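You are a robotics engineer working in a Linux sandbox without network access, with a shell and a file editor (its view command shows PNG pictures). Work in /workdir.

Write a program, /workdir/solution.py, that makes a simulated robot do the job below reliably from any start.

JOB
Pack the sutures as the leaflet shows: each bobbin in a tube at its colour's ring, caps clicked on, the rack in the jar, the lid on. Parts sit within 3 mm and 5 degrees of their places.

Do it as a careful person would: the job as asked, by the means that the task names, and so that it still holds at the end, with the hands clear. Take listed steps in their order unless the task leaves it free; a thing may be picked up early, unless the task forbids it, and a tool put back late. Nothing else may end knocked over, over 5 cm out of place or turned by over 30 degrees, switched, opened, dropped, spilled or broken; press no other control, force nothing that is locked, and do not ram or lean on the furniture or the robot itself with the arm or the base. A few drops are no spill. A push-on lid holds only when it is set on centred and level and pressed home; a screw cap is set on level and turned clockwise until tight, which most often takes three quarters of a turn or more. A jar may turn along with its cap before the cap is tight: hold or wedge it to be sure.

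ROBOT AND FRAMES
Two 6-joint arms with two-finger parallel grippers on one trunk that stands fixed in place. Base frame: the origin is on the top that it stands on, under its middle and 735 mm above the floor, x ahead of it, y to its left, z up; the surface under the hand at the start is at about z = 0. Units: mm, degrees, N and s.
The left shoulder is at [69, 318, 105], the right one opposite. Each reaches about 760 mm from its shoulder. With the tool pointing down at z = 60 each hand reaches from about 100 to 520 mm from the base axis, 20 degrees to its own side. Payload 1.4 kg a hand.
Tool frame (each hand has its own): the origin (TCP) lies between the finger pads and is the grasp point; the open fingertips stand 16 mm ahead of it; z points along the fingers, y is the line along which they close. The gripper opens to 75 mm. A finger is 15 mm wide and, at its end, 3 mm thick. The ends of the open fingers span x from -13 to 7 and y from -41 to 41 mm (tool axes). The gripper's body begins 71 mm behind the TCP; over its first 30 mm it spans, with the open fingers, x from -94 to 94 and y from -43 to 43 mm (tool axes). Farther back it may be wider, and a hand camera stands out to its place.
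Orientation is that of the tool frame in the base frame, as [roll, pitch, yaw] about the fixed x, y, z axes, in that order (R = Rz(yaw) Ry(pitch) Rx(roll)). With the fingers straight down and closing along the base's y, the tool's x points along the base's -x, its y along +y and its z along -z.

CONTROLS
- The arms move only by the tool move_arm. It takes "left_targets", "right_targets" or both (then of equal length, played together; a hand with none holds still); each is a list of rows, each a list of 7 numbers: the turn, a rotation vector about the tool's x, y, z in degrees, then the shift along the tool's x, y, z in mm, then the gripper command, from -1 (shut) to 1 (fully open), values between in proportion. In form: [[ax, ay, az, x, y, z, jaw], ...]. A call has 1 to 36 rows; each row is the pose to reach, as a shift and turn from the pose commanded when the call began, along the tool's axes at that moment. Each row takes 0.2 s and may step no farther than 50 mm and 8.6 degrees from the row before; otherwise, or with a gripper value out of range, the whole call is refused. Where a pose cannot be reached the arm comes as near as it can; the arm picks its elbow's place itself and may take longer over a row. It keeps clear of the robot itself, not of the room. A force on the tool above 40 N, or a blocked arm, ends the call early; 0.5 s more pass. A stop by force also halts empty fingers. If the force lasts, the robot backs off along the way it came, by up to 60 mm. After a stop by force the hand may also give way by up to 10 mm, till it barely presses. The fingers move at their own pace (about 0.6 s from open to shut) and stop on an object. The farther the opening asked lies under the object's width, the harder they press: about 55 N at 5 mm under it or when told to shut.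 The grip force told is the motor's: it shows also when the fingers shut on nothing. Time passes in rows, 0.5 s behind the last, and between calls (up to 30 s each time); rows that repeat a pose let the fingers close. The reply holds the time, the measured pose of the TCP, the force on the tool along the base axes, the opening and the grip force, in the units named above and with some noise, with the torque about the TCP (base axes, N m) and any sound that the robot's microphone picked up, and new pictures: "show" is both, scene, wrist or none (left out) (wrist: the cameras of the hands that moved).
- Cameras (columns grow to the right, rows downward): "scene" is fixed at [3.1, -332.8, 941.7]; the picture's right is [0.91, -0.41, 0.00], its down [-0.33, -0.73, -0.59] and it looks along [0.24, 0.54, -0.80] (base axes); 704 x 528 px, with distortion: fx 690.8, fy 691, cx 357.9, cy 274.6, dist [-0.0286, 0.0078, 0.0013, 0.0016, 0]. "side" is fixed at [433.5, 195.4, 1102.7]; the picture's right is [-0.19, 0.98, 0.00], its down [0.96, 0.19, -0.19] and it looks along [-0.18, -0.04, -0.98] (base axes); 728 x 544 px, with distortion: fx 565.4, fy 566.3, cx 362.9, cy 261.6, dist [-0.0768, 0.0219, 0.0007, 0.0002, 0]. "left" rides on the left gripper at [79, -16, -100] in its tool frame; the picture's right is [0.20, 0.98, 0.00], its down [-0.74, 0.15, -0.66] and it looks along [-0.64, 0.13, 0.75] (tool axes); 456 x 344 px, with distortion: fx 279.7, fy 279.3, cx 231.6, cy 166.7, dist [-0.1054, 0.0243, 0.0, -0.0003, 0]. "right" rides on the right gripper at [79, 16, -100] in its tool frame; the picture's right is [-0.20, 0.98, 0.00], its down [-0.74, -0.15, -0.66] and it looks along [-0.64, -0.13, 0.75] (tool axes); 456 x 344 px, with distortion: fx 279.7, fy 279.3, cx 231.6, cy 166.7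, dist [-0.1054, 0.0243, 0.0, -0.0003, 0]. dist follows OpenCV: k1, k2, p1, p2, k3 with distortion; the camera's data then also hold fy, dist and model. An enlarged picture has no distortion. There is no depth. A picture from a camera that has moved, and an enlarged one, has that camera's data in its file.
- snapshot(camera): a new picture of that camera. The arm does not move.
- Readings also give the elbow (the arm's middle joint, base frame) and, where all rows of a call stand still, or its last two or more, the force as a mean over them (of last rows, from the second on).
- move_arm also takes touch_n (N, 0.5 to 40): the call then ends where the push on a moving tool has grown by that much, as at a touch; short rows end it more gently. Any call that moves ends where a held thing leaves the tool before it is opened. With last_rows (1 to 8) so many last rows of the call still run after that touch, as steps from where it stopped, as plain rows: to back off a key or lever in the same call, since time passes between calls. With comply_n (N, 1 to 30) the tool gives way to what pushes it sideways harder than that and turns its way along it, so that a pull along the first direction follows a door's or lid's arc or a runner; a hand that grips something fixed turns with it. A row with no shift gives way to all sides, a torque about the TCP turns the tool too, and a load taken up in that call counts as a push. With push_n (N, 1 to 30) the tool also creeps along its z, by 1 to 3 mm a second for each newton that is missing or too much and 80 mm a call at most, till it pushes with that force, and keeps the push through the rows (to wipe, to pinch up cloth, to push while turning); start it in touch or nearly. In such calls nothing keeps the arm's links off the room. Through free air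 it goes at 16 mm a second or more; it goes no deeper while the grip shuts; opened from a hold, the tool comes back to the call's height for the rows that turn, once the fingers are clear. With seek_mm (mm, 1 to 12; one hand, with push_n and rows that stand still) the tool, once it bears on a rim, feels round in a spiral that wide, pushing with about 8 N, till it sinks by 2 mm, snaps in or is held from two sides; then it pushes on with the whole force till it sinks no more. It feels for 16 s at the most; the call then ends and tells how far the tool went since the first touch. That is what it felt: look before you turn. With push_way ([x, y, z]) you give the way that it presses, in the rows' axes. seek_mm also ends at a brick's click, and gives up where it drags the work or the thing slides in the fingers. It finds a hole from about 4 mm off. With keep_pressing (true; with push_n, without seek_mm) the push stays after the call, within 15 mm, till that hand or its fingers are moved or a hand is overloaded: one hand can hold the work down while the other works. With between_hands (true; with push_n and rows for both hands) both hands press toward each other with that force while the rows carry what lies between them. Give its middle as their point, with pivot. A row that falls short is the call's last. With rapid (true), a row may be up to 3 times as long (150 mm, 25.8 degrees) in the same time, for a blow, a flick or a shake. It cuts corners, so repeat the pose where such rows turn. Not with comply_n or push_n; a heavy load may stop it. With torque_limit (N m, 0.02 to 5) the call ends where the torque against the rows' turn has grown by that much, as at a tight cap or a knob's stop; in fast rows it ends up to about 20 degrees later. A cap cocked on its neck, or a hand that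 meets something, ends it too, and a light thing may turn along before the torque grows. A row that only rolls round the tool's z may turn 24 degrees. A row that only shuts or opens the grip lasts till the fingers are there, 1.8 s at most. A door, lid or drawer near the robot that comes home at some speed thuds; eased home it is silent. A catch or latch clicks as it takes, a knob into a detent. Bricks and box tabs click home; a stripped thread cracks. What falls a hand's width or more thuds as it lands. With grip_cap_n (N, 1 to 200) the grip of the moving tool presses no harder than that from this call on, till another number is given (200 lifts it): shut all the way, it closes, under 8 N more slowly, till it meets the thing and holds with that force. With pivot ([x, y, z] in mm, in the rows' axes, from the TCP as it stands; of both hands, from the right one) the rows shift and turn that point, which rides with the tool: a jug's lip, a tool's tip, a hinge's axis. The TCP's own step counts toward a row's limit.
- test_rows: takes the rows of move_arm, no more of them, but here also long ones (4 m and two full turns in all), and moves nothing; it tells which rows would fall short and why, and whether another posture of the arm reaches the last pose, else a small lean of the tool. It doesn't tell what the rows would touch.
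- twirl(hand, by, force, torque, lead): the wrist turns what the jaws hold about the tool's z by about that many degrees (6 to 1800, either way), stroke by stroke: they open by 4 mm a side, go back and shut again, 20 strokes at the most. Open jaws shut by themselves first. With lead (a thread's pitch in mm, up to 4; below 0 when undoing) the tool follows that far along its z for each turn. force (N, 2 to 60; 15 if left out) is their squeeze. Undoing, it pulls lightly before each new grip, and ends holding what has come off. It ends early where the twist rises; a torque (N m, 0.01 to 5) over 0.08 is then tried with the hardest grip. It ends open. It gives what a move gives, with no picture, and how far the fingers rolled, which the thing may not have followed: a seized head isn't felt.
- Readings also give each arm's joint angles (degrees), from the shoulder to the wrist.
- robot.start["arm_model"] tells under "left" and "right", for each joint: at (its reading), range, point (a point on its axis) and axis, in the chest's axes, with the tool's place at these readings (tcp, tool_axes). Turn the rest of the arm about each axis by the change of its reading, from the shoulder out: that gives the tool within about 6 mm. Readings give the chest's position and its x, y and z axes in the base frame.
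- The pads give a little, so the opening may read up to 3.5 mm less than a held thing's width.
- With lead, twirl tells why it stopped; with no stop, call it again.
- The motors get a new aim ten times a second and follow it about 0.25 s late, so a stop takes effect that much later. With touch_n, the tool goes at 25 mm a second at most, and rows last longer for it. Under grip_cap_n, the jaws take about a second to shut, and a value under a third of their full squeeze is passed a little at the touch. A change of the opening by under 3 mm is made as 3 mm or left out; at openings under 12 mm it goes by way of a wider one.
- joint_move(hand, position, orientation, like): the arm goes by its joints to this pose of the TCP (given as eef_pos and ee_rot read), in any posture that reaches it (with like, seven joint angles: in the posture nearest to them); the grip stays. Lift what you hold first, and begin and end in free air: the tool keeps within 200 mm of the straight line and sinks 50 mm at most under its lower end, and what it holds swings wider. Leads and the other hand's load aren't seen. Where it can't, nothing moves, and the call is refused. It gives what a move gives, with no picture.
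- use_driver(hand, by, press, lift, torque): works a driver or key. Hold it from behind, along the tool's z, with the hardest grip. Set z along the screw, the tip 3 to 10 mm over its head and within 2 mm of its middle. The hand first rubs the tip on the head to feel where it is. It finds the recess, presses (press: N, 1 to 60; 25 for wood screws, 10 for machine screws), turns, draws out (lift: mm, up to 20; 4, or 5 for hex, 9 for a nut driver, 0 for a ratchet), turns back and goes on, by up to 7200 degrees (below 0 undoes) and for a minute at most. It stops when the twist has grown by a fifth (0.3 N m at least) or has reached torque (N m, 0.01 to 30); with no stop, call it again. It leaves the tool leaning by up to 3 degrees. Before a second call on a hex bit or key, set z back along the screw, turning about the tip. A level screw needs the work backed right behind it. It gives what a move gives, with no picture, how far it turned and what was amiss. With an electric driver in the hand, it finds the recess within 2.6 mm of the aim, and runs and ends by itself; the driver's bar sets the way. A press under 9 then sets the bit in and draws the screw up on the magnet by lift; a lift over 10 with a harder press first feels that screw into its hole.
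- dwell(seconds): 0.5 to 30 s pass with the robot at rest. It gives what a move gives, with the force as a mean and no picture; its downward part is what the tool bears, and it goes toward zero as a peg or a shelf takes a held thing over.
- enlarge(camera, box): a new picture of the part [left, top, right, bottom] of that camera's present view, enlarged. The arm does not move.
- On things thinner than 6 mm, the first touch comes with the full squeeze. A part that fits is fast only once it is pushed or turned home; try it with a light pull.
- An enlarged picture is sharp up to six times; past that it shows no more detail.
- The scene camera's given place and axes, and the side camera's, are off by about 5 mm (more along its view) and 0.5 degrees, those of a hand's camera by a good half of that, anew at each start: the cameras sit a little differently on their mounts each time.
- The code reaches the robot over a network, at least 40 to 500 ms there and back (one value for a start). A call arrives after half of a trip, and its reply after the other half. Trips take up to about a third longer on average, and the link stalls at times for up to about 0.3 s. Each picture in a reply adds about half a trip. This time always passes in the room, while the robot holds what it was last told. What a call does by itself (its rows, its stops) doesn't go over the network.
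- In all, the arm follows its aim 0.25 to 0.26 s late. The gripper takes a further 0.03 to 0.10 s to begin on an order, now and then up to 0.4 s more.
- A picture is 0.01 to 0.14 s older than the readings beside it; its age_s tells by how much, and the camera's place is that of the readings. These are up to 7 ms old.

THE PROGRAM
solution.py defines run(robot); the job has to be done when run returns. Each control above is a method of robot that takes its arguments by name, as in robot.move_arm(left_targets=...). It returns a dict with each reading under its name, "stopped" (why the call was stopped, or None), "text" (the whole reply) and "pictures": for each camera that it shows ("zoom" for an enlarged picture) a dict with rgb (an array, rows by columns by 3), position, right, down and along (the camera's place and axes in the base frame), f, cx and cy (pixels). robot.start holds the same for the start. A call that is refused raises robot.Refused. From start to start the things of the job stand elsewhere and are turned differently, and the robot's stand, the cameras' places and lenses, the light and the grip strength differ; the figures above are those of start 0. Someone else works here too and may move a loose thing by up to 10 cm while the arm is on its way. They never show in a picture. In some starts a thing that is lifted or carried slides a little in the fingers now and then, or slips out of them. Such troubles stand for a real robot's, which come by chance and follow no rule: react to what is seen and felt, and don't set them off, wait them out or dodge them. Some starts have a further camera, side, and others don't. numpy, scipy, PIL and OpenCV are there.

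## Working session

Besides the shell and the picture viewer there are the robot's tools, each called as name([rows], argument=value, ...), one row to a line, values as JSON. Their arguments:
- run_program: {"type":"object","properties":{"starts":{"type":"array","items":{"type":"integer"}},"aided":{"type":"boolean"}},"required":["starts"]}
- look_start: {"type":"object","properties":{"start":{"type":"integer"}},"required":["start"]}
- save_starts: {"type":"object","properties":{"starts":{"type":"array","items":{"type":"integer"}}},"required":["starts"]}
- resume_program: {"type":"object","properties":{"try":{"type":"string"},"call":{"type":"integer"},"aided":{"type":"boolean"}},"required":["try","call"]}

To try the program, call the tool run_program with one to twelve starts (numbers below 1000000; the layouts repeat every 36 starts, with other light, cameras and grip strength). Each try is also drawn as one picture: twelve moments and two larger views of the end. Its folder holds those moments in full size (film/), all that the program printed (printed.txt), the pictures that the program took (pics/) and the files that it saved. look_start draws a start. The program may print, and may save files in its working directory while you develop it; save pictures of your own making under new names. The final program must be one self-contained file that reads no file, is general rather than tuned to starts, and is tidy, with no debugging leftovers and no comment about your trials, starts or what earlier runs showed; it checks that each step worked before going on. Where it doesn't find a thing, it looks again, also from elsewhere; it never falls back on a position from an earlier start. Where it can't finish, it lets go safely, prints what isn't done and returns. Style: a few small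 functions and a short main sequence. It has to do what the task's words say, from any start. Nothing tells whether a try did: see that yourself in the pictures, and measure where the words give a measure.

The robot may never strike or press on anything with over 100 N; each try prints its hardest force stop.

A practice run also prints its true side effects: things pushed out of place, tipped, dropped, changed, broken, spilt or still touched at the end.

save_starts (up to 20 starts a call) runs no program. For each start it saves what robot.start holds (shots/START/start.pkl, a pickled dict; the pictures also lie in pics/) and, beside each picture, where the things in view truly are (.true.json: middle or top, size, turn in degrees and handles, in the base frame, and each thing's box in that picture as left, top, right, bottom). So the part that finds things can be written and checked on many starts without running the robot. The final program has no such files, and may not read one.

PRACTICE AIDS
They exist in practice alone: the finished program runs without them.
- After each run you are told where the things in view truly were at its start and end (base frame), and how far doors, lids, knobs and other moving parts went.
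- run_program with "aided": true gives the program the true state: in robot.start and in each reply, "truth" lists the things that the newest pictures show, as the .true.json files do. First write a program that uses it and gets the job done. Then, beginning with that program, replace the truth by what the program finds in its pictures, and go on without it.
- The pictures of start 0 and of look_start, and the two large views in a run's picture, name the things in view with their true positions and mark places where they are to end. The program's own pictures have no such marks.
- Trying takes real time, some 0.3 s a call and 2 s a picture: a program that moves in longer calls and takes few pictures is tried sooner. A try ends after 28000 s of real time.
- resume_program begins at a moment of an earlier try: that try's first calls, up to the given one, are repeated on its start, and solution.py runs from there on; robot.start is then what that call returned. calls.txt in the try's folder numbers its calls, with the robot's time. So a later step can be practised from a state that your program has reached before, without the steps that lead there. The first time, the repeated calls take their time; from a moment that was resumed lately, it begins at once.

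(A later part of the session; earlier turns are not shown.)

```bash
cd /workdir; sed -n 82,92p runs/018_start28/log.txt | cut -c1-250; sed -n 155,226p runs/018_start28/log.txt | cut -c1-220
```

```text
[ 90  276.1]    l 11rows last[-12.02  59.01 -68.53   1.  ] pos[287.8 163.9 248.6] F[0.9 0.2 0.9] open 75.0 gf 0.0  
[ 91  276.1]  sightings lid pics [91] 1 0.85@443+111j 0.24@474+167j 0.15@390+64j 0.14@476+57j
[ 91  276.1]  sightings block of tubes pics [28, 30, 32] 27 0.57@424+453j 0.51@390+379j 0.42@463+528j 0.36@601+210j
[ 92  306.4]    l 15rows last[ 98.43 194.3   -8.63   1.  ] pos[301.4 377.6 218.8] F[-0.3 -0.2 -0.9] open 75.0 gf 0.0  
[ 94  309.1]    l  9rows last[  4.88  69.4  -40.68   1.  ] pos[268.7 441.7 258.4] F[-0.9  0.4 -1.3] open 75.0 gf 0.0  
[ 95  309.1]  sightings block of tubes pics [93, 95] 2 0.53@409+417j 0.43@443+490j 0.36@374+345j 0.27@472+418j
[ 95  309.1]  fit block of tubes pic93 share 0.60 at[407.7 416.7   1.4] lean[-0.2 -0.2] moved[-0.8  1.4  1.4 -0.1 -0.3  0.5] 
[ 95  309.1]  fit block of tubes pic95 share 0.87 at[410.5 416.8   2. ] lean[-0.4 -0.4] moved[-1.5  1.9  2.  -0.2 -0.5  0.2] 
[ 95  309.1]  sightings jar pics [28, 30, 32] 27 0.60@439-146j 0.39@651+555j 0.38@688+19j 0.36@619+46j
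[ 96  344.6]    l 23rows last[ 136.17 -326.08 -173.26    1.  ] pos[193.9  59.3 315. ] F[-0.1  0.6  0.5] open 75.0 gf 0.1  
[ 97  344.6]  sightings jar pics [97] 1 0.57@446-149j 0.23@505-64j 0.20@370-220j 0.16@489-202j
[141  456.9] COLOUR COSTS [[0.7200000286102295, 1.4800000190734863], [0.3100000023841858, 1.340000033378601], [0.18000000715255737, 1.9600000381469727], [0.2800000011920929, 1.4199999570846558], [0.4300000071525574, 1.76
[141  456.9] COSTS [0.48 0.56 0.56 0.6  0.73 0.92]
[141  456.9] MOVE left tube to ring cost 0.92 tilt 0 az 340 90 drop 0
[142  461.2]    l 13rows last[-27.27 132.16  99.54  -0.17] pos[368.3 327.9 109.2] F[0.5 0.3 0.8] open 30.6 gf 0.2  
[143  461.2]  fit block of tubes pic143 share 0.47 at[407.  415.3   0.6] lean[-0.  -0.1] moved[-0.   0.3  0.6  0.  -0.1  0.3] 
[143  461.2] RECOVER the block of tubes is not where it was
[144  465.8]    l 15rows last[ 48.3   69.2  -75.95  -0.17] pos[336.1 404.8 186.7] F[1.7 0.  0.9] open 30.6 gf 0.2  
[145  465.8]  fit block of tubes pic145 share 0.64 at[407.8 417.3   1.9] lean[-0.1 -0.3] moved[-1.2  0.6  1.9  0.1 -0.3  0.5] 
[145  465.8] COSTS [0.48 0.56 0.56 0.61 0.73 0.92]
[145  465.8] MOVE left tube to ring cost 0.92 tilt 0 az 340 90 drop 0
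[146  470.0]    l 15rows last[  5.36 -87.36  71.75  -0.17] pos[365.5 326.5 110.2] F[ 2.3 -0.1  1. ] open 30.6 gf 0.1  
[147  470.0]  fit block of tubes pic147 share 0.47 at[406.9 416.    0.5] lean[-0.  -0.1] moved[ 0.3 -0.3 -0.5  0.  -0.1 -0. ] 
[147  470.0]  fit tube pic147 share 0.09 at[365.3 326.5   5.3] lean[-0.1 -0.1] moved[ 0.3  0.2 -0.  -0.1 -0.1  0. ] TRUTH-fit[15.8 33.6 -0.3] tilt 0
[147  470.0] RECOVER the tube is not where it was
[148  474.6]    l 15rows last[ 49.04  68.83 -75.27  -0.17] pos[336.6 404.7 187.9] F[0.1 0.5 0.3] open 30.6 gf 0.1  
[149  474.6]  fit block of tubes pic149 share 0.67 at[407.6 417.1   1.9] lean[-0.1 -0.3] moved[-0.7  0.8  1.6  0.  -0.3  0. ] 
[149  474.6] COSTS [0.48 0.56 0.56 0.61 0.73 0.92]
[149  474.6] MOVE left tube to ring cost 0.92 tilt 0 az 340 90 drop 0
[150  478.9]    l 15rows last[  4.36 -87.33  72.86  -0.17] pos[365.3 323.2 110.8] F[1.8 1.2 1.5] open 30.6 gf 0.1  
[151  478.9]  fit block of tubes pic151 share 0.48 at[407.4 415.3   0.4] lean[-0.  -0.1] moved[ 0.  -0.5 -0.5  0.  -0.1 -0.2] 
[151  478.9]  fit tube pic151 share 0.09 at[368.3 324.8   5.3] lean[-0.2  0.2] moved[-0.1  0.2 -0.  -0.3  0.2  0. ] TRUTH-fit[12.9 35.1 -0.3] tilt 0
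[151  478.9] RECOVER the tube is not where it was
[152  483.3]    l 15rows last[ 48.69  69.24 -75.06  -0.17] pos[335.5 405.3 185.6] F[ 1.7 -0.4  1.3] open 30.6 gf 0.1  
[153  483.3]  fit block of tubes pic153 share 0.65 at[408.1 417.1   1.5] lean[-0.1 -0.2] moved[ 0.   1.   1.3 -0.  -0.3  0.2] 
[153  483.3] COSTS [0.48 0.56 0.56 0.61 0.73 0.92]
[153  483.3] MOVE left tube to ring cost 0.92 tilt 0 az 340 90 drop 0
[154  487.6]    l 15rows last[  3.56 -86.72  72.78  -0.17] pos[368.2 326.1 109.3] F[ 1.8 -0.4  0.2] open 30.6 gf 0.1  
[155  487.6]  fit block of tubes pic155 share 0.47 at[407.2 415.7   0.7] lean[-0.  -0.1] moved[ 0.  -0.3 -0.   0.  -0.1 -0.2] 
[155  487.6]  fit tube pic155 share 0.12 at[365.5 327.1   5.5] lean[-0.   0.7] moved[ 0.6  0.3 -0.  -0.3  0.7 -0. ] TRUTH-fit[15.5 32.5 -0.5] tilt 0
[155  487.6] RECOVER the tube is not where it was
[156  492.3]    l 15rows last[ 49.65  68.35 -76.21  -0.17] pos[335.6 403.8 186.3] F[ 0.9 -1.  -0.4] open 30.6 gf 0.1  
[157  492.3]  fit block of tubes pic157 share 0.63 at[407.9 417.5   1.4] lean[-0.1 -0.3] moved[-0.   1.1  1.1  0.  -0.3  0.2] 
[157  492.3] COSTS [0.48 0.56 0.56 0.61 0.73 0.92]
[157  492.3] MOVE left tube to ring cost 0.92 tilt 0 az 340 90 drop 0
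[158  496.5]    l 15rows last[  3.65 -86.61  73.15  -0.17] pos[366.1 325.1 110.1] F[ 1.4 -0.1  0.1] open 30.6 gf 0.1  
[159  496.5]  fit block of tubes pic159 share 0.47 at[407.2 415.4   0.5] lean[-0.  -0.1] moved[ 0.1 -0.2 -0.2  0.  -0.1 -0.2] 
[159  496.5]  fit tube pic159 share 0.10 at[365.3 325.6   5.4] lean[-0.  -0.1] moved[-0.  0.  0.  0. -0.  0.] TRUTH-fit[15.7 34.4 -0.4] tilt 0
[159  496.5] RECOVER the tube is not where it was
[160  501.3]    l 15rows last[ 48.87  68.5  -75.75  -0.17] pos[334.9 404.9 187.6] F[3.  1.6 2.6] open 30.6 gf 0.2  
[161  501.3]  fit block of tubes pic161 share 0.65 at[407.8 417.1   1.7] lean[-0.1 -0.3] moved[-0.1  1.1  1.4  0.  -0.3  0.2] 
[161  501.3] COSTS [0.48 0.56 0.56 0.61 0.73 0.92]
[161  501.3] MOVE left tube to ring cost 0.92 tilt 0 az 340 90 drop 0
[162  505.5]    l 15rows last[  3.81 -86.96  73.16  -0.17] pos[367.3 325.6 111.5] F[ 0.2 -0.2  0.9] open 30.6 gf 0.0  
[163  505.5]  fit block of tubes pic163 share 0.48 at[407.  415.5   0.3] lean[ 0.  -0.1] moved[-0.  -0.4 -0.5  0.1 -0.1 -0.2] 
[163  505.5]  fit tube pic163 share 0.09 at[365.8 326.3   5.1] lean[-0.  -0.3] moved[ 0.3  0.1 -0.   0.1 -0.2 -0. ] TRUTH-fit[15.2 33.9 -0.1] tilt 0
[163  505.5] RECOVER the tube is not where it was
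[164  510.2]    l 15rows last[ 49.48  68.42 -75.07  -0.17] pos[335.2 403.  185. ] F[ 1.7 -0.5  1.2] open 30.6 gf 0.1  
[165  510.2]  fit block of tubes pic165 share 0.64 at[408.  417.6   1.3] lean[-0.2 -0.3] moved[-0.6  0.9  1.1 -0.  -0.4  0.2] 
[165  510.2] COSTS [0.48 0.56 0.56 0.61 0.73 0.91]
[165  510.2] MOVE left tube to ring cost 0.91 tilt 0 az 340 90 drop 0
[166  514.5]    l 15rows last[  3.43 -86.14  72.89  -0.17] pos[365.8 327.7 111. ] F[0.4 0.3 0.5] open 30.6 gf 0.0  
[167  514.5]  fit block of tubes pic167 share 0.47 at[406.8 416.7   0.5] lean[-0.  -0.1] moved[ 0.4  0.2 -0.2 -0.  -0.1 -0.1] 
[167  514.5]  fit tube pic167 share 0.10 at[365.3 327.2   5.3] lean[-0.2 -0.1] moved[-0.   0.1 -0.  -0.1 -0.1  0. ] TRUTH-fit[15.8 32.8 -0.3] tilt 0
[168  516.0]    l  3rows last[ 3.21 -0.25  9.44 -0.17] pos[365.9 328.4 101.6] F[0.2 0.3 1.2] open 30.6 gf 0.1  
[169  516.0]  fit block of tubes pic169 share 0.48 at[407.  416.3   0.6] lean[ 0.  -0.1] moved[ 0.3  0.2  0.4  0.  -0.1 -0.1] 
[169  516.0]  fit tube pic169 share 0.10 at[364.1 327.    5.4] lean[-0.3  0.1] moved[ 0.1  0.2 -0.  -0.3  0.1  0. ] TRUTH-fit[17.1 32.9 -0.4] tilt 0
[170  517.8]    l  4rows last[ 3.61 -2.23 18.84 -0.17] pos[364.2 327.4  82.1] F[-0.9  0.3 -0.3] open 30.6 gf 0.0  
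[171  518.9]    l  2rows last[ 0.44  0.03  0.14 -0.17] pos[364.4 327.1  80.8] F[-2.4  1.1 -0.7] open 30.6 gf 0.2  
[172  519.9]    l  2rows last[ 0.49  0.13 -0.25 -0.17] pos[363.9 327.6  80.7] F[1.1 0.7 0.7] open 30.6 gf 0.0  
[173  519.9]  fit block of tubes pic173 share 0.44 at[406.9 416.2   0.5] lean[-0.  -0.1] moved[-0.1  0.1  0.2  0.  -0.1  0.1] 
[173  519.9]  fit tube pic173 share 0.19 at[364.2 326.5   5.4] lean[-0.1  0.4] moved[ 0.1 -0.2  0.1  0.1  0.4  0. ] TRUTH-fit[16.9 33.3 -0.4] tilt 0
[174  521.7]    l  1rows last[ 0.  0.  0. -1.] pos[363.7 328.   80.9] F[ 0.2 -0.2  0.2] open 0.0 gf 40.2 {'grip_cap_n': 45} 
[175  522.7]    l  1rows last[-0.    0.   -0.   -0.17] pos[363.7 327.9  80.9] F[0.4 0.1 0.5] open 30.9 gf 0.1  
[175  522.7] RECOVER the fingers have missed the tube
[176  527.1]    l 14rows last[  36.93  -96.78 -144.3    -0.17] pos[278.9 243.4 212. ] F[ 0.6 -0.6  1.9] open 30.9 gf 0.1  
[177  527.1]  fit rack pic177 share 0.86 at[325.2 240.1  -0.5] lean[-0.  -0.1] moved[ 0.2 -0.4 -0.3  0.1 -0.   0. ] TRUTH-fit[-0.2 -0.1  0.5] tilt 0
[178  532.6]    l 20rows last[149.98  60.1   22.73  -0.17] pos[171.8 349.5 153. ] F[-0.5  1.   0.5] open 30.9 gf 0.0  
[179  532.6]  fit block of bobbins pic179 share 0.64 at[206.8 371.1   1.6] lean[-0.1  0. ] moved[-0.5  0.5  0.7 -0.1 -0.  -0.1] 
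[180  537.3]    l 14rows last[-163.61  -63.39   14.84   -0.17] pos[333.6 404.7 186.2] F[1.2 0.7 1.2] open 30.9 gf 0.1  
[181  537.3]  fit block of tubes pic181 share 0.66 at[408.3 415.5   1.4] lean[-0.1 -0.3] moved[-0.1  0.4  1.1  0.  -0.4 -0.2] 
[181  537.3] COSTS [0.47 0.56 0.56 0.63 0.72 0.94]
[181  537.3] MOVE left tube to ring cost 0.94 tilt 0 az 340 90 drop 0
```

```bash
cd /workdir; sed -n 586,715p runs/018_start32/log.txt | cut -c1-220
```

```text
[422  919.2]  fit bobbin pic422 share 0.70 at[232.1 136.    8.2] lean[-0.1 -0.2] moved[-0.1 -0.1 -0.1  0.1  0.   0. ] TRUTH-fit[ 1.  -1.9 -0.2] tilt 0
[422  919.2] COSTS [1.29 1.3  1.46 1.56 1.61 1.63]
[422  919.2] MOVE left cap to tube cost 1.63 tilt 25 az 300 -30 drop 0
[423  925.2]    l 22rows last[-122.83 -249.25  124.72   -0.03] pos[ 295.  -145.5   54.1] F[ 0.7 -1.1  1. ] open 36.6 gf 0.1  
[424  925.2]  fit cap pic424 share 0.76 at[ 287.3 -155.4    6.6] lean[-0.   0.3] moved[2.6 1.3 2.6 0.1 0.3 0. ] 
[425  927.0]    l  3rows last[ 4.67 -1.5  11.98 -0.03] pos[ 294.3 -146.    42.6] F[ 0.4 -0.2  0.9] open 36.6 gf 0.2  
[426  927.0]  fit cap pic426 share 0.74 at[ 286.6 -155.3    6. ] lean[-0.   0.1] moved[1.  0.4 0.8 0.  0.1 0. ] 
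[427  928.8]    l  3rows last[ 5.44 -1.12 12.23 -0.03] pos[ 293.2 -146.4   28.6] F[ 0.3 -0.1  1.1] open 36.6 gf 0.1  
[428  928.8]  fit cap pic428 share 0.72 at[ 286.8 -155.6    5.8] lean[-0.2  0.1] moved[ 1.1  0.6  0.8 -0.1  0.1  0. ] 
[429  930.8]    l  1rows last[ 0.  0.  0. -1.] pos[ 293.4 -146.6   27.7] F[ 0.3 -0.9  0.7] open 21.4 gf 40.8 {'grip_cap_n': 45} 
[430  930.8]  fit cap pic430 share 0.52 at[ 293.6 -164.6    3.5] lean[-0.2  0.1] moved[-2.7 -0.7 -1.4 -0.2  0.1 -0. ] 
[431  933.6]    l  8rows last[-12.66   0.91 -29.74  -1.  ] pos[ 294.3 -147.2   60.1] F[-0.9  3.1 -0.1] open 21.4 gf 41.4  
[432  933.6]  fit cap pic432 share 0.31 at[ 293.1 -165.9   35.3] lean[-0.5  0.2] moved[ 0.5  0.7  0.6 -0.2 -0.2 -0. ] 
[432  933.6]  fit cap pic432 share 0.28 at[ 292.8 -166.1   34.6] lean[ 0.3 -0.8] moved[-0.1  0.4  0.2 -0.  -0.4 -0.1] 
[433  940.8]    l 30rows last[ 242.94   82.06 -175.28   -1.  ] pos[223.5 149.  126.6] F[-0.2 -0.5  0.2] open 21.4 gf 41.0  
[434  940.8]  fit cap pic434 share 0.26 at[230.7 136.3 104.2] lean[-0.5  0.4] moved[ 0.6 -0.1 -0.1  0.  -0.8 -0. ] 
[434  940.8]  fit cap pic434 share 0.41 at[228.2 137.8 105.9] lean[-1.4  1.2] moved[ 0.4  0.  -0.7  0.2  0.3 -0.1] 
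[435  940.8]  fit rack pic435 share 0.65 at[261.9 126.4   0.1] lean[-0.   0.1] moved[-0.1 -0.4 -0.1 -0.1  0.   0. ] TRUTH-fit[ 1.1 -1.5 -0.1] tilt 0
[435  940.8]  fit tube pic435 share 0.62 at[231.5 137.1   3.9] lean[ 0.6 -0.4] moved[-0.1 -0.1 -0.   0.1  0.2  0. ] TRUTH-fit[ 1.1 -1.8  0.1] tilt 0
[436  943.5]    l  5rows last[ 6.45 -0.07 25.35 -1.  ] pos[228.2 147.3 100.2] F[-1.  -0.2  1. ] open 21.4 gf 41.0  
[437  944.6]    l  2rows last[ 0.23 -0.24 -0.22 -1.  ] pos[228.2 147.3 100.1] F[-0.4  0.8  0.6] open 21.4 gf 40.5  
[438  945.8]    l  2rows last[ 0.22 -0.24 -0.24 -1.  ] pos[228.2 147.4 100.2] F[ 0.4 -0.9  0.7] open 21.4 gf 40.6  
[439  945.8]  fit cap pic439 share 0.43 at[232.8 137.   79.3] lean[ 0.4 -0. ] moved[ 0.4 -0.  -0.5  0.2  0.3 -0.1] 
[439  945.8]  fit cap pic439 share 0.52 at[229.6 138.7  81.1] lean[ 1.4 -0.8] moved[ 0.7 -0.1 -1.   0.1  0.  -0. ] 
[440  945.8]  fit rack pic440 share 0.55 at[262.3 126.2   0.1] lean[-0.1  0.1] moved[ 0.1 -0.5  0.  -0.1  0.   0.1] TRUTH-fit[ 0.7 -1.3 -0.1] tilt 0
[440  945.8] OFF 0.74 height -0.11
[441  949.0]    l  8rows last[ 2.59 -0.68  8.33 -1.  ] pos[228.4 145.8  93.3] F[-0.3  1.6  4.7] open 21.4 gf 40.9  
[441  949.0] ENTER -3.33 [-0.3  1.6  4.7]
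[442  951.5]    l  9rows last[ 3.85 -0.33  8.64 -1.  ] pos[229.5 145.3  89.5] F[-4.3  4.8 22.1] open 21.4 gf 41.2  
[442  951.5] PRESS 4 65.19 [-4.3  4.8 22.1] 
[443  953.1]    l  4rows last[ 1.12 -0.13  2.77 -1.  ] pos[228.4 146.7  84.2] F[-2.7  2.6 18.2] open 21.4 gf 42.2  
[443  953.1] PRESS 7 59.71 [-2.7  2.6 18.2] 
[444  954.6]    l  4rows last[ 1.12 -0.13  2.77 -1.  ] pos[228.6 146.3  80.9] F[-3.1  2.3 17. ] open 21.4 gf 41.1  
[444  954.6] PRESS 10 56.38 [-3.1  2.3 17. ] 
[445  956.1]    l  4rows last[ 1.12 -0.13  2.77 -1.  ] pos[229.1 146.1  80. ] F[-4.8  2.7 20.6] open 21.3 gf 40.1  
[445  956.1] PRESS 13 55.55 [-4.8  2.7 20.6] 
[446  957.7]    l  4rows last[ 1.12 -0.13  2.77 -1.  ] pos[229.2 146.8  78.3] F[-5.9  4.2 25.3] open 21.1 gf 40.7  
[446  957.7] PRESS 16 53.9 [-5.9  4.2 25.3] 
[447  959.2]    l  4rows last[ 1.12 -0.13  2.77 -1.  ] pos[229.5 146.1  75. ] F[-7.2  5.2 29.3] open 21.3 gf 40.4  
[447  959.2] PRESS 19 50.66 [-7.2  5.2 29.3] 
[448  960.8]    l  4rows last[ -7.11   0.82 -17.56  -1.  ] pos[228.7 147.5  86.2] F[-1.1  0.6 -1.3] open 21.1 gf 39.8  
[449  962.1]    l  3rows last[ -4.99   0.17 -12.71  -1.  ] pos[228.9 147.   99.3] F[-0.3 -0.3 -1.1] open 21.1 gf 39.6  
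[450  963.2]    l  2rows last[ 0.11 -0.29 -0.36 -1.  ] pos[227.7 146.6  99.6] F[-0.4  0.3 -1.7] open 21.1 gf 40.4  
[451  963.2]  fit cap pic451 share 0.16 at[232.5 136.1  78.1] lean[ 0.  -0.2] moved[-0.1 -0.1  0.6 -0.1  0.1  0. ] 
[451  963.2]  fit cap pic451 share 0.26 at[234.6 134.9  83.7] lean[-5.9  3.4] moved[-0.2 -0.1  0.1  0.  -0.1  0. ] 
[452  963.2]  fit rack pic452 share 0.54 at[265.3 123.1   0. ] lean[0.1 0.1] moved[ 0.2 -0.3 -0.  -0.   0.1  0.4] TRUTH-fit[ 0.6 -0.2 -0. ] tilt 0
[452  963.2] OFF 4.5 height -1.25
[453  965.3]    l  2rows last[-4.06 -1.07  0.8  -1.  ] pos[230.3 144.4 100.7] F[0.4 0.8 0.3] open 21.1 gf 40.0  
[454  965.3]  fit cap pic454 share 0.16 at[235.  134.1  79.4] lean[-0.1 -0.2] moved[ 0.1  0.1 -0.2 -0.1 -0.1  0. ] 
[454  965.3]  fit cap pic454 share 0.26 at[232.7 135.2  73.9] lean[ 0.6 -0.4] moved[ 0.2 -0.  -0.2  0.1 -0.2 -0. ] 
[455  965.3]  fit rack pic455 share 0.56 at[265.7 123.5  -0. ] lean[-0.1  0. ] moved[ 0.5  0.1 -0.  -0.1 -0.1  0.2] TRUTH-fit[ 0.5 -0.5  0. ] tilt 0
[455  965.3] OFF 1.16 height 0.17
[456  967.4]    l  2rows last[-0.24 -0.02  0.32 -1.  ] pos[230.4 144.1 100.7] F[-0.9  0.9 -0.6] open 21.1 gf 40.5  
[457  967.4]  fit cap pic457 share 0.15 at[235.2 133.8  79.1] lean[-0.  -0.4] moved[ 0.  -0.   0.2 -0.1  0.1  0. ] 
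[457  967.4]  fit cap pic457 share 0.24 at[234.7 135.   73.4] lean[-0.8  0. ] moved[-0.2  0.7  0.1 -0.2 -0.1  0. ] 
[458  967.4]  fit rack pic458 share 0.59 at[265.6 123.4   0. ] lean[-0.1  0.1] moved[-0.1 -0.1  0.  -0.1 -0.  -0.1] TRUTH-fit[ 0.4 -0.5 -0. ] tilt 0
[458  967.4] OFF 2.17 height -5.9
[459  969.8]    l  4rows last[-0.7  -0.82  2.76 -1.  ] pos[230.6 142.3  97.9] F[-2.   0.  -1.1] open 21.1 gf 40.1  
[459  969.8] ENTER -5.33 [-2.   0.  -1.1]
[460  972.3]    l  9rows last[ 2.94 -0.16  8.39 -1.  ] pos[232.8 140.3  92.8] F[-2.1  0.1 12.5] open 21.1 gf 40.2  
[460  972.3] PRESS 4 61.86 [-2.1  0.1 12.5] 
[461  973.9]    l  4rows last[ 1.08 -0.11  2.79 -1.  ] pos[232.8 139.8  91.5] F[-3.7  1.  16.4] open 21.1 gf 40.7  
[461  973.9] PRESS 7 60.61 [-3.7  1.  16.4] 
[462  975.4] TRUTH MOVED tube rack [264.0, 125.0, 59.0] -> [267.0, 122.0, 59.0] yaw -48.0 -47.0 tilt 0
[462  975.4]    l  4rows last[ 1.08 -0.11  2.79 -1.  ] pos[232.6 139.   89.8] F[-3.6  2.1 21.7] open 21.1 gf 40.1  
[462  975.4] PRESS 10 58.94 [-3.6  2.1 21.7] 
[463  976.9]    l  4rows last[ 1.08 -0.11  2.79 -1.  ] pos[232.7 139.1  88.7] F[-5.4  3.9 25.1] open 21.1 gf 40.7  
[463  976.9] PRESS 13 57.91 [-5.4  3.9 25.1] 
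[464  978.5]    l  4rows last[ 1.08 -0.11  2.79 -1.  ] pos[232.8 138.9  86.2] F[-4.8  3.2 30.5] open 21.1 gf 40.0  
[464  978.5] PRESS 16 55.54 [-4.8  3.2 30.5] 
[465  980.0]    l  4rows last[ -5.78   0.59 -14.88  -1.  ] pos[231.2 141.5  93.4] F[-1.4  1.2 -1.6] open 21.1 gf 40.2  
[466  981.4]    l  3rows last[ -6.26   0.75 -11.99  -1.  ] pos[232.2 140.1 106.1] F[ 0.5 -0.1 -0.1] open 21.1 gf 40.1  
[467  982.5]    l  2rows last[-0.08  0.51 -0.16 -1.  ] pos[232.7 140.3 106.9] F[-0.8  0.3 -0.6] open 21.1 gf 39.8  
[468  983.6]    l  2rows last[ 0.1   0.38  0.03 -1.  ] pos[233.2 140.6 106.9] F[-1.   0.8 -1.7] open 21.1 gf 39.9  
[469  983.6]  fit cap pic469 share 0.23 at[236.6 131.9  79. ] lean[0.2 0.1] moved[ 0.2  0.3  0.2  0.1 -0.1 -0.1] 
[469  983.6]  fit cap pic469 share 0.27 at[236.6 131.7  80.3] lean[ 0.7 -0.5] moved[ 0.   0.1  0.4 -0.1 -0.1  0. ] 
[470  983.6]  fit rack pic470 share 0.58 at[266.9 122.6  -0.1] lean[-0.   0.2] moved[ 0.4 -0.7 -0.1 -0.1  0.1  0. ] TRUTH-fit[ 1.1 -0.8  0.1] tilt 0
[470  983.6] OFF 1.82 height -0.23
[471  985.7]    l  2rows last[-1.48 -0.    0.4  -1.  ] pos[234.6 140.9 106.7] F[-2.1  0.7 -0.7] open 21.1 gf 39.9  
[472  985.7]  fit cap pic472 share 0.25 at[238.  132.4  78.8] lean[0.1 0.3] moved[ 0.2  0.  -0.3  0.2 -0.3 -0.1] 
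[472  985.7]  fit cap pic472 share 0.25 at[238.7 131.9  79.9] lean[-0.4  0.3] moved[-0.3 -0.1  0.3 -0.1  0.   0. ] 
[473  985.7]  fit rack pic473 share 0.59 at[267.7 123.1  -0.1] lean[-0.1  0.2] moved[ 0.2 -0.1 -0.1 -0.2  0.1  0.2] TRUTH-fit[ 0.3 -1.3  0.1] tilt 0
[473  985.7] OFF 1.13 height -0.4
[474  987.7]    l  2rows last[-0.67  0.54  0.33 -1.  ] pos[234.8 141.1 106.5] F[-1.5 -0.2  0.1] open 21.1 gf 40.2  
[475  987.7]  fit cap pic475 share 0.25 at[238.2 132.2  78.4] lean[-0.1  0.2] moved[ 0.3 -0.  -0.2  0.2 -0.2 -0.1] 
[475  987.7]  fit cap pic475 share 0.26 at[238.9 131.9  79.7] lean[-0.1 -0.1] moved[-0.3 -0.1  0.3 -0.1 -0.1  0.1] 
[476  987.7]  fit rack pic476 share 0.61 at[266.9 122.4   0. ] lean[0.  0.1] moved[-0.4  0.   0.1 -0.1  0.1 -0.3] TRUTH-fit[ 1.1 -0.5 -0. ] tilt 0
[476  987.7] OFF 0.94 height -0.83
[477  990.9]    l  8rows last[ 2.57 -1.22  7.82 -1.  ] pos[235.5 139.9  98.8] F[-0.3  0.3  0.6] open 21.1 gf 39.9  
[477  990.9] ENTER -4.58 [-0.3  0.3  0.6]
[478  993.5]    l  9rows last[ 4.71 -0.54  7.95 -1.  ] pos[234.8 138.5  92.3] F[-1.3  2.   7.5] open 21.1 gf 39.9  
[478  993.5] PRESS 4 61.13 [-1.3  2.   7.5] 
[479  995.0]    l  4rows last[ 1.05 -0.14  2.8  -1.  ] pos[235.2 138.4  91.8] F[-2.7  1.2 16.4] open 21.1 gf 39.3  
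[479  995.0] PRESS 7 60.66 [-2.7  1.2 16.4] 
[480  996.6]    l  4rows last[ 1.05 -0.14  2.8  -1.  ] pos[235.4 137.9  89.4] F[-2.   0.8 18.1] open 21.1 gf 40.5  
[480  996.6] PRESS 10 58.37 [-2.   0.8 18.1] 
[481  998.1]    l  4rows last[ 1.05 -0.14  2.8  -1.  ] pos[235.5 137.3  88.4] F[-4.   3.4 24.1] open 21.1 gf 39.7  
[481  998.1] PRESS 13 57.48 [-4.   3.4 24.1] 
[482  999.6]    l  4rows last[ 1.05 -0.14  2.8  -1.  ] pos[237.6 134.7  86.1] F[-3.1  3.5 26.8] open 21.1 gf 40.5  
[482  999.6] PRESS 16 55.38 [-3.1  3.5 26.8] 
[483 1001.2]    l  4rows last[ 1.05 -0.14  2.8  -1.  ] pos[238.9 135.4  84.8] F[-4.5  3.7 28.7] open 21.1 gf 40.2  
[483 1001.2] PRESS 19 54.16 [-4.5  3.7 28.7] 
[484 1002.7]    l  4rows last[ -6.66   0.88 -17.74  -1.  ] pos[235.1 140.3  93.1] F[-0.5  1.  -1.6] open 21.1 gf 40.4  
[485 1004.0]    l  3rows last[ -3.     0.46 -13.37  -1.  ] pos[232.3 141.7 106.6] F[ 0.1  1.  -2. ] open 21.1 gf 40.2  
[486 1004.0]  fit cap pic486 share 0.23 at[235.3 133.1  79.1] lean[-0.2 -0. ] moved[-0.2  0.1 -0.1  0.1 -0.2 -0. ] 
[486 1004.0]  fit cap pic486 share 0.32 at[237.7 131.7  80.3] lean[-3.5  1.5] moved[-0.2 -0.   0.1 -0.2 -0.1  0.1] 
[487 1004.0]  fit rack pic487 share 0.58 at[268.1 120.9   0.3] lean[-0.   0.2] moved[-0.1 -0.3  0.3 -0.1  0.1  0.2] TRUTH-fit[ 0.9 -0.1 -0.3] tilt 0
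[487 1004.0] OFF 2.32 height -0.48
[488 1006.1]    l  2rows last[-1.78 -0.88  0.4  -1.  ] pos[233.3 139.7 107.5] F[-0.6  1.3 -0.9] open 21.1 gf 40.5  
[489 1006.1]  fit cap pic489 share 0.27 at[236.2 131.2  80.1] lean[-0.3  0.3] moved[ 0.2 -0.  -0.3  0.1 -0.2 -0.1] 
[489 1006.1]  fit cap pic489 share 0.30 at[235.5 131.6  80.6] lean[ 3.9 -2.2] moved[ 0.2 -0.  -0.3  0.1  0.1 -0. ] 
[490 1006.1]  fit rack pic490 share 0.59 at[268.3 121.1   0.1] lean[-0.   0.1] moved[ 0.3  0.  -0.  -0.1  0.1 -0. ] TRUTH-fit[ 0.7 -0.2 -0.1] tilt 0
[490 1006.1] OFF 1.11 height 0.65
[491 1008.1]    l  2rows last[-0.29  0.27  0.55 -1.  ] pos[234.4 140.3 107.4] F[-1.4  0.6 -1.2] open 21.1 gf 40.4  
[492 1008.1]  fit cap pic492 share 0.29 at[236.7 132.   80.2] lean[0.1 0.1] moved[ 0.1 -0.  -0.2  0.1  0.  -0. ] 
[492 1008.1]  fit cap pic492 share 0.29 at[236.7 132.   80.2] lean[0.1 0.1] moved[ 0.1 -0.  -0.2  0.1  0.  -0. ] 
[493 1008.1]  fit rack pic493 share 0.59 at[269.  122.1   0.2] lean[0.  0.2] moved[ 0.3  0.3  0.1 -0.1  0.1  0.2] TRUTH-fit[ 0.  -1.3 -0.2] tilt 0
[493 1008.1] OFF 1.28 height 0.71
[494 1011.5]    l  9rows last[ 2.88  0.51  8.32 -1.  ] pos[234.6 141.   98.3] F[-0.7 -0.6  1.2] open 21.1 gf 40.6  
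[494 1011.5] ENTER -4.92 [-0.7 -0.6  1.2]
[495 1014.1]    l  9rows last[ 1.64 -0.54  8.98 -1.  ] pos[236.1 140.2  92.1] F[-3.3  1.4  9.9] open 21.1 gf 40.0  
[495 1014.1] PRESS 4 60.94 [-3.3  1.4  9.9] 
[496 1015.6]    l  4rows last[ 1.03 -0.16  2.81 -1.  ] pos[235.8 140.1  91.4] F[-2.6  0.3 17.1] open 21.1 gf 39.9  
[496 1015.6] PRESS 7 60.3 [-2.6  0.3 17.1] 
[497 1017.2] TRUTH MOVED tube rack [267.0, 122.0, 59.0] -> [270.0, 120.0, 59.0] yaw -47.0 -47.0 tilt 0
[497 1017.2]    l  4rows last[ 1.03 -0.16  2.81 -1.  ] pos[235.2 139.6  88.5] F[-2.3  2.2 22.5] open 21.1 gf 39.7  
[497 1017.2] PRESS 10 57.41 [-2.3  2.2 22.5] 
[498 1018.7]    l  4rows last[ 1.03 -0.16  2.81 -1.  ] pos[234.9 140.4  87. ] F[-4.3  3.4 25.8] open 21.1 gf 40.3  
[498 1018.7] PRESS 13 55.89 [-4.3  3.4 25.8] 
[499 1020.3]    l  4rows last[ 1.03 -0.16  2.81 -1.  ] pos[234.7 140.7  85.9] F[-4.7  3.5 34. ] open 21.1 gf 40.3  
```

```bash
cd /workdir; sed -n 205,275p runs/018_start21/log.txt | cut -c1-220
```

```text
[165  490.4]  fit tube pic165 share 0.80 at[444.4 396.3   5.7] lean[-0.1 -0.3] moved[-0.   0.2  0.1  0.  -0.1 -0. ] TRUTH-fit[-1.4 -0.1 -0.7] tilt 0
[166  491.9]    l  3rows last[ 0.33  0.1   8.48 -0.17] pos[441.  398.7  98.6] F[ 0.4 -0.3  1.8] open 30.9 gf 0.0  
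[167  491.9]  fit block of tubes pic167 share 0.83 at[453.1 295.9  -0.1] lean[-0.1 -0.1] moved[-0.2 -0.2 -0.3 -0.1 -0.1 -0.1] 
[167  491.9]  fit tube pic167 share 0.80 at[444.1 395.5   5.2] lean[ 0.1 -0.2] moved[-0.   0.2  0.1  0.1  0.  -0. ] TRUTH-fit[-1.2  0.7 -0.2] tilt 0
[168  493.6]    l  4rows last[ 3.   -0.9  19.41 -0.17] pos[441.4 398.5  78.9] F[0.3 0.2 1.5] open 30.9 gf 0.1  
[169  493.6]  fit block of tubes pic169 share 0.79 at[453.1 295.5  -0.1] lean[-0.  -0.2] moved[ 0.2  0.  -0.  -0.  -0.2 -0.1] 
[169  493.6]  fit tube pic169 share 0.77 at[443.7 394.9   5.5] lean[ 0.4 -0.2] moved[-0.1  0.   0.1  0.2  0.   0. ] TRUTH-fit[-1.   1.2 -0.5] tilt 0
[170  495.0]    l  1rows last[-0.  0. -0. -1.] pos[441.6 398.   78.8] F[2.6 0.1 1.3] open 16.0 gf 43.6 {'grip_cap_n': 45} 
[171  495.0]  fit block of tubes pic171 share 0.78 at[453.3 295.4  -0. ] lean[-0.  -0.2] moved[-0.2 -0.2 -0.  -0.  -0.2  0. ] 
[171  495.0]  fit tube pic171 share 0.67 at[444.8 394.7   5.5] lean[ 0.2 -0.1] moved[-0.2  0.   0.  -0.1  0.2 -0. ] TRUTH-fit[-1.   1.4 -0.5] tilt 0
[172  497.5]    l  8rows last[ -5.07  -0.09 -33.05  -1.  ] pos[442.1 397.7 111.5] F[-4.7 -1.2 -2.1] open 16.0 gf 44.1  
[173  497.5]  fit tube pic173 share 0.63 at[446.5 395.   38.2] lean[-0.6 -0.4] moved[-0.3  0.1  0.2 -0.1 -0.9  0. ] TRUTH-fit[-2.1  1.3 -0.2] tilt 0
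[174  504.9]    l 33rows last[  58.33 -361.51 -151.32   -1.  ] pos[449.3  15.5 251.5] F[ 0.2  0.6 -2.8] open 16.0 gf 44.1  
[175  507.3] TRUTH MOVED tube rack [371.0, 82.0, 59.0] -> [366.0, 86.0, 59.0] yaw 172.0 171.0 tilt 0
[175  507.3]    l  9rows last[96.81 63.11 54.22 -1.  ] pos[375.6  62.4 140.1] F[ 2.7 -1.5  0.9] open 16.0 gf 43.7  
[176  507.3]  fit tube pic176 share 0.50 at[375.3  74.   66.9] lean[ 2.8 -1.7] moved[-0.1 -0.   0.1  0.2  0.  -0. ] TRUTH-fit[-0.1  2.1  0.2] tilt 3
[176  507.3]  fit tube pic176 share 0.50 at[375.3  74.   66.9] lean[ 2.8 -1.7] moved[-0.1 -0.   0.1  0.2  0.  -0. ] TRUTH-fit[-0.1  2.1  0.2] tilt 3
[177  507.3]  fit rack pic177 share 0.81 at[364.6  84.7   0.8] lean[ 0.1 -0.1] moved[-0.9  0.6  0.7  0.1  0.1 -0.9] TRUTH-fit[ 1.2  1.4 -0.8] tilt 0
[178  509.4]    l  5rows last[-7.48 -7.38 22.23 -1.  ] pos[375.2  62.2 132.3] F[-1.9  1.9 23.4] open 16.0 gf 43.8  
[179  509.4]  fit tube pic179 share 0.49 at[376.8  72.5  58.1] lean[ 1.4 -0.8] moved[ 0.   0.1  0.1 -0.1  0.1  0. ] TRUTH-fit[-0.7  3.   5. ] tilt 1
[179  509.4]  fit tube pic179 share 0.49 at[376.8  72.5  58.1] lean[ 1.4 -0.8] moved[ 0.   0.1  0.1 -0.1  0.1  0. ] TRUTH-fit[-0.7  3.   5. ] tilt 1
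[180  509.4]  fit rack pic180 share 0.81 at[364.7  84.4  -3.3] lean[ 0.2 -0.2] moved[ 1.8  0.6 -3.7  0.3  0.2 -0.1] TRUTH-fit[0.1 2.9 3.3] tilt 0
[180  509.4] OFF 14.86 height 18.02
[181  511.0]    l  2rows last[ 0.54 -0.46  4.04 -1.  ] pos[374.   62.8 129.9] F[-0.2  0.1 28.1] open 16.0 gf 43.5  
[182  511.0]  fit tube pic182 share 0.50 at[376.   73.3  56.5] lean[ 1.2 -0.9] moved[ 0.  -0.1 -0.3 -0.1 -0.   0. ] TRUTH-fit[0.2 1.3 6.6] tilt 1
[182  511.0]  fit tube pic182 share 0.49 at[375.9  73.2  56.7] lean[ 1.1 -1. ] moved[ 0.2 -0.2 -0.  -0.1 -0.1  0. ] TRUTH-fit[0.4 1.4 6.3] tilt 1
[183  511.0]  fit rack pic183 share 0.81 at[363.   85.7  -5. ] lean[ 0.5 -0.5] moved[ 1.6  0.9 -3.4  0.6  0.3 -0.1] TRUTH-fit[1.5 1.8 5. ] tilt 0
[183  511.0] OFF 14.04 height 18.38
[184  512.5]    l  2rows last[ 1.77  1.39  1.95 -1.  ] pos[374.1  63.3 128.2] F[ 1.   0.8 28.1] open 16.0 gf 43.8  
[185  512.5]  fit tube pic185 share 0.45 at[376.2  72.9  54. ] lean[ 1.  -0.2] moved[ 0.1  0.1  0.1  0.2  0.  -0. ] TRUTH-fit[0.2 1.2 9. ] tilt 0
[185  512.5]  fit tube pic185 share 0.45 at[376.2  72.9  54. ] lean[ 1.  -0.2] moved[ 0.1  0.1  0.1  0.2  0.  -0. ] TRUTH-fit[0.2 1.2 9. ] tilt 0
[186  512.5]  fit rack pic186 share 0.81 at[362.3  86.2  -7.4] lean[ 0.8 -0.6] moved[ 1.4  0.7 -4.9  0.9  0.6  0.1] TRUTH-fit[1.8 1.5 7.5] tilt 0
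[186  512.5] OFF 13.21 height 18.5
[187  515.0]    l 10rows last[ 1.91  0.61 10.84 -1.  ] pos[373.8  62.9 134.5] F[ 0.1  0.8 15.8] open 16.0 gf 43.6  {'stopped': 'stopped in row 7 (left hand): the force on the tool passed its limit at 42 N (the readings a
[187  515.0] RECOVER stopped in row 7 (left hand): the force on the tool passed its limit at 42 N (the readings are from after the stop); the commanded pose is now the measured one
[188  515.9]    l  1rows last[-0.  0.  0. -1.] pos[373.9  62.9 134.5] F[-0.4  1.  15.2] open 16.0 gf 43.6  
[189  521.9]    l 27rows last[  38.19  186.66 -119.08   -1.  ] pos[317.4 252.5 232.2] F[ 1.1 -0.8  1.4] open 16.0 gf 43.7  
[190  521.9]  fit rack pic190 share 0.86 at[367.1  86.2  -0.9] lean[-0.  -0.1] moved[-1.1  2.8  2.8  0.1 -0.1  0.1] TRUTH-fit[-2.1  0.9  0.9] tilt 0
[190  521.9] MOVE left tube to ring cost 0.49 tilt 5 az 180 -60 drop 0
[191  528.3]    l 27rows last[ -73.54 -184.03  113.1    -1.  ] pos[355.7  47.7 142.1] F[ 2.3 -2.6  0.8] open 16.0 gf 43.8  
[192  528.3]  fit tube pic192 share 0.54 at[360.4  55.7  67. ] lean[-0.4 -0.3] moved[-0.6  0.3  0.7 -0.2 -0.   0. ] TRUTH-fit[-2.2  2.5  1. ] tilt 1
[192  528.3]  fit tube pic192 share 0.54 at[360.4  55.7  67. ] lean[-0.4 -0.3] moved[-0.6  0.3  0.7 -0.2 -0.   0. ] TRUTH-fit[-2.2  2.5  1. ] tilt 1
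[193  528.3]  fit rack pic193 share 0.81 at[365.4  84.9   0.4] lean[-0.   0.1] moved[-0.2  0.4  0.9 -0.1 -0.   0.1] TRUTH-fit[-0.3  2.  -0.4] tilt 0
[194  530.4]    l  5rows last[ 3.24 -2.69 22.28 -1.  ] pos[355.5  45.7 119.6] F[ 0.7 -0.4  0.5] open 16.0 gf 43.8  
[195  530.4]  fit tube pic195 share 0.56 at[359.9  53.8  44. ] lean[ 0.  -0.4] moved[-0.2  0.   0.3 -0.1  0.5  0. ] TRUTH-fit[-1.9  2.4  2. ] tilt 0
[195  530.4]  fit tube pic195 share 0.56 at[359.9  53.8  44. ] lean[ 0.  -0.4] moved[-0.2  0.   0.3 -0.1  0.5  0. ] TRUTH-fit[-1.9  2.4  2. ] tilt 0
[196  530.4]  fit rack pic196 share 0.82 at[365.3  84.8   0.1] lean[0.  0.2] moved[-0.1 -0.1 -0.1 -0.2  0.1 -0. ] TRUTH-fit[-0.3  2.  -0.1] tilt 0
[196  530.4] OFF 0.35 height 0.23
[197  533.2]    l  8rows last[ 1.58 -0.25  8.29 -1.  ] pos[354.7  45.7 111.7] F[ 2.1 -2.1  1.2] open 16.0 gf 43.6  
[197  533.2] ENTER -4.28 [ 2.1 -2.1  1.2]
[198  536.6]    l 14rows last[ 4.85 -0.74 31.35 -1.  ] pos[354.9  46.8  79.6] F[ 1.8 -0.7  1.1] open 16.0 gf 43.8 {'touch_n': 10} 
[198  536.6] SINK 3.5 3.64 [ 1.8 -0.7  1.1]
[199  537.6]    l  1rows last[ 0.    0.    0.   -0.43] pos[355.5  46.2  80. ] F[-2.   0.9 -0.9] open 22.1 gf 0.0  
[200  539.6]    l  7rows last[ -4.57   1.06 -27.97  -0.43] pos[356.   45.8 107.5] F[-1.4  1.8 -0.4] open 22.1 gf 0.0  
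[201  539.6]  fit rack pic201 share 0.81 at[364.5  85.6  -0. ] lean[-0.   0.2] moved[ 0.1 -0.4 -0.1 -0.2  0.  -0.8] TRUTH-fit[-0.5  1.2  0. ] tilt 0
[201  539.6]  fit tube pic201 share 0.65 at[358.1  55.3   4.1] lean[ 0.1 -0. ] moved[-0.1  0.  -0.   0.   0.1 -0. ] TRUTH-fit[-0.1  0.7 -0.1] tilt 0
[201  539.6] COSTS [0.27 0.55 0.58 1.13]
[201  539.6] MOVE left tube to ring cost 1.13 tilt 5 az 360 -10 drop 0
[202  545.5]    l 23rows last[179.7  220.6  -21.37  -0.17] pos[450.6 314.8 106.1] F[-4.  -0.5 -2.1] open 31.1 gf 0.1  
[203  545.5]  fit block of tubes pic203 share 0.86 at[453.2 296.3   0. ] lean[-0.1 -0. ] moved[-0.1  0.   0.1 -0.2 -0.  -0.1] 
[203  545.5]  fit tube pic203 share 0.78 at[450.9 316.1   5.2] lean[ 0.1 -0.2] moved[-0.   0.1  0.1  0.3 -0.2 -0. ] TRUTH-fit[-1.  -0.  -0.2] tilt 0
[204  547.0]    l  3rows last[ 2.    1.03  8.65 -0.17] pos[449.4 316.3  95.9] F[ 2.9 -0.2  0.8] open 31.1 gf 0.1  
[205  547.0]  fit block of tubes pic205 share 0.86 at[453.3 296.7   0.5] lean[-0.1 -0. ] moved[ 0.4 -0.2  0.5 -0.1 -0.   0. ] 
[205  547.0]  fit tube pic205 share 0.79 at[450.8 316.6   5.7] lean[ 0.2 -0.2] moved[ 0.   0.2  0.1  0.1 -0.  -0. ] TRUTH-fit[-0.9 -0.5 -0.7] tilt 0
[206  548.6]    l  4rows last[ 2.86  0.26 17.83 -0.17] pos[449.8 317.2  79.8] F[-0.2 -0.1  0.4] open 31.1 gf 0.0  
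[207  548.6]  fit block of tubes pic207 share 0.85 at[452.9 296.5  -0.1] lean[-0.1 -0. ] moved[-0.1 -0.6 -0.3 -0.1  0.  -0. ] 
[207  548.6]  fit tube pic207 share 0.77 at[450.2 316.4   5.2] lean[ 0.4 -0.2] moved[ 0.   0.2  0.1  0.1 -0.1 -0. ] TRUTH-fit[-0.4 -0.3 -0.2] tilt 0
[208  549.8]    l  2rows last[ 0.77 -0.3   0.68 -0.17] pos[448.9 316.9  78. ] F[ 3.1 -0.2  0.2] open 31.1 gf 0.1  
[209  549.8]  fit block of tubes pic209 share 0.83 at[453.1 296.2   0.3] lean[-0.2 -0.1] moved[ 0.1 -0.2  0.3 -0.2 -0.1  0. ] 
[209  549.8]  fit tube pic209 share 0.77 at[450.2 316.    5.7] lean[ 0.4 -0.2] moved[-0.1  0.2  0.1  0.   0.1 -0. ] TRUTH-fit[-0.4  0.2 -0.7] tilt 0
[210  551.3]    l  1rows last[ 0.  0.  0. -1.] pos[449.5 317.1  79.1] F[-0.7  0.   0.4] open 16.0 gf 46.9 {'grip_cap_n': 45} 
```

```bash
cd /workdir/dev; cat v2.py; python v2.py 3 0.9 018_start32:424,428,430,432,434,439; cp ../view/a.png ../view/a1.png; python v2.py 3 0.9 018_start28:93,95,143,145; cp ../view/a.png ../view/a2.png; python v2.py 3 0.9 018_start21:176,177,180,183,190,193; cp ../view/a.png ../view/a3.png; grep -n "MOVE\|COSTS" ../runs/018_start21/log.txt | cut -c1-200 | head -12
```

```text
from v1 import *
# usage: v2.py cols scale run:id,id run:id ...   (suffix n on scale: no fits)
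ims=[]
for a in sys.argv[3:]:
    r,ids=a.split(':');S=state(r)
    ims+=[drawn(S,int(i),float(sys.argv[2].rstrip('n')),not sys.argv[2].endswith('n')) for i in ids.split(',')]
cv2.imwrite('/workdir/view/a.png',mont(ims,int(sys.argv[1])))
159:[134  446.5] COLOUR COSTS [[0.15000000596046448, 2.0199999809265137], [0.12999999523162842, 1.2899999618530273], [0.12999999523162842, 1.7000000476837158], [0.07000000029802322, 1.2300000190734863
160:[134  446.5] COSTS [0.3  0.45 0.51 0.64 0.73 0.98]
161:[134  446.5] MOVE left tube to ring cost 0.98 tilt 5 az 10 50 drop 0
201:[163  484.4] COSTS [0.31 0.45 0.56 0.61 0.89]
202:[163  484.4] MOVE left tube to ring cost 0.89 tilt 5 az 10 0 drop 0
218:[175  507.3] TRUTH MOVED tube rack [371.0, 82.0, 59.0] -> [366.0, 86.0, 59.0] yaw 172.0 171.0 tilt 0
243:[190  521.9] MOVE left tube to ring cost 0.49 tilt 5 az 180 -60 drop 0
261:[201  539.6] COSTS [0.27 0.55 0.58 1.13]
262:[201  539.6] MOVE left tube to ring cost 1.13 tilt 5 az 360 -10 drop 0
297:[225  572.4] TRUTH MOVED tube rack [366.0, 86.0, 59.0] -> [363.0, 88.0, 59.0] yaw 171.0 170.0 tilt 0
304:[228  575.7] COSTS [0.27 0.55 0.57]
305:[228  575.7] MOVE left tube to ring cost 0.57 tilt 35 az 360 -10 drop 0
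```

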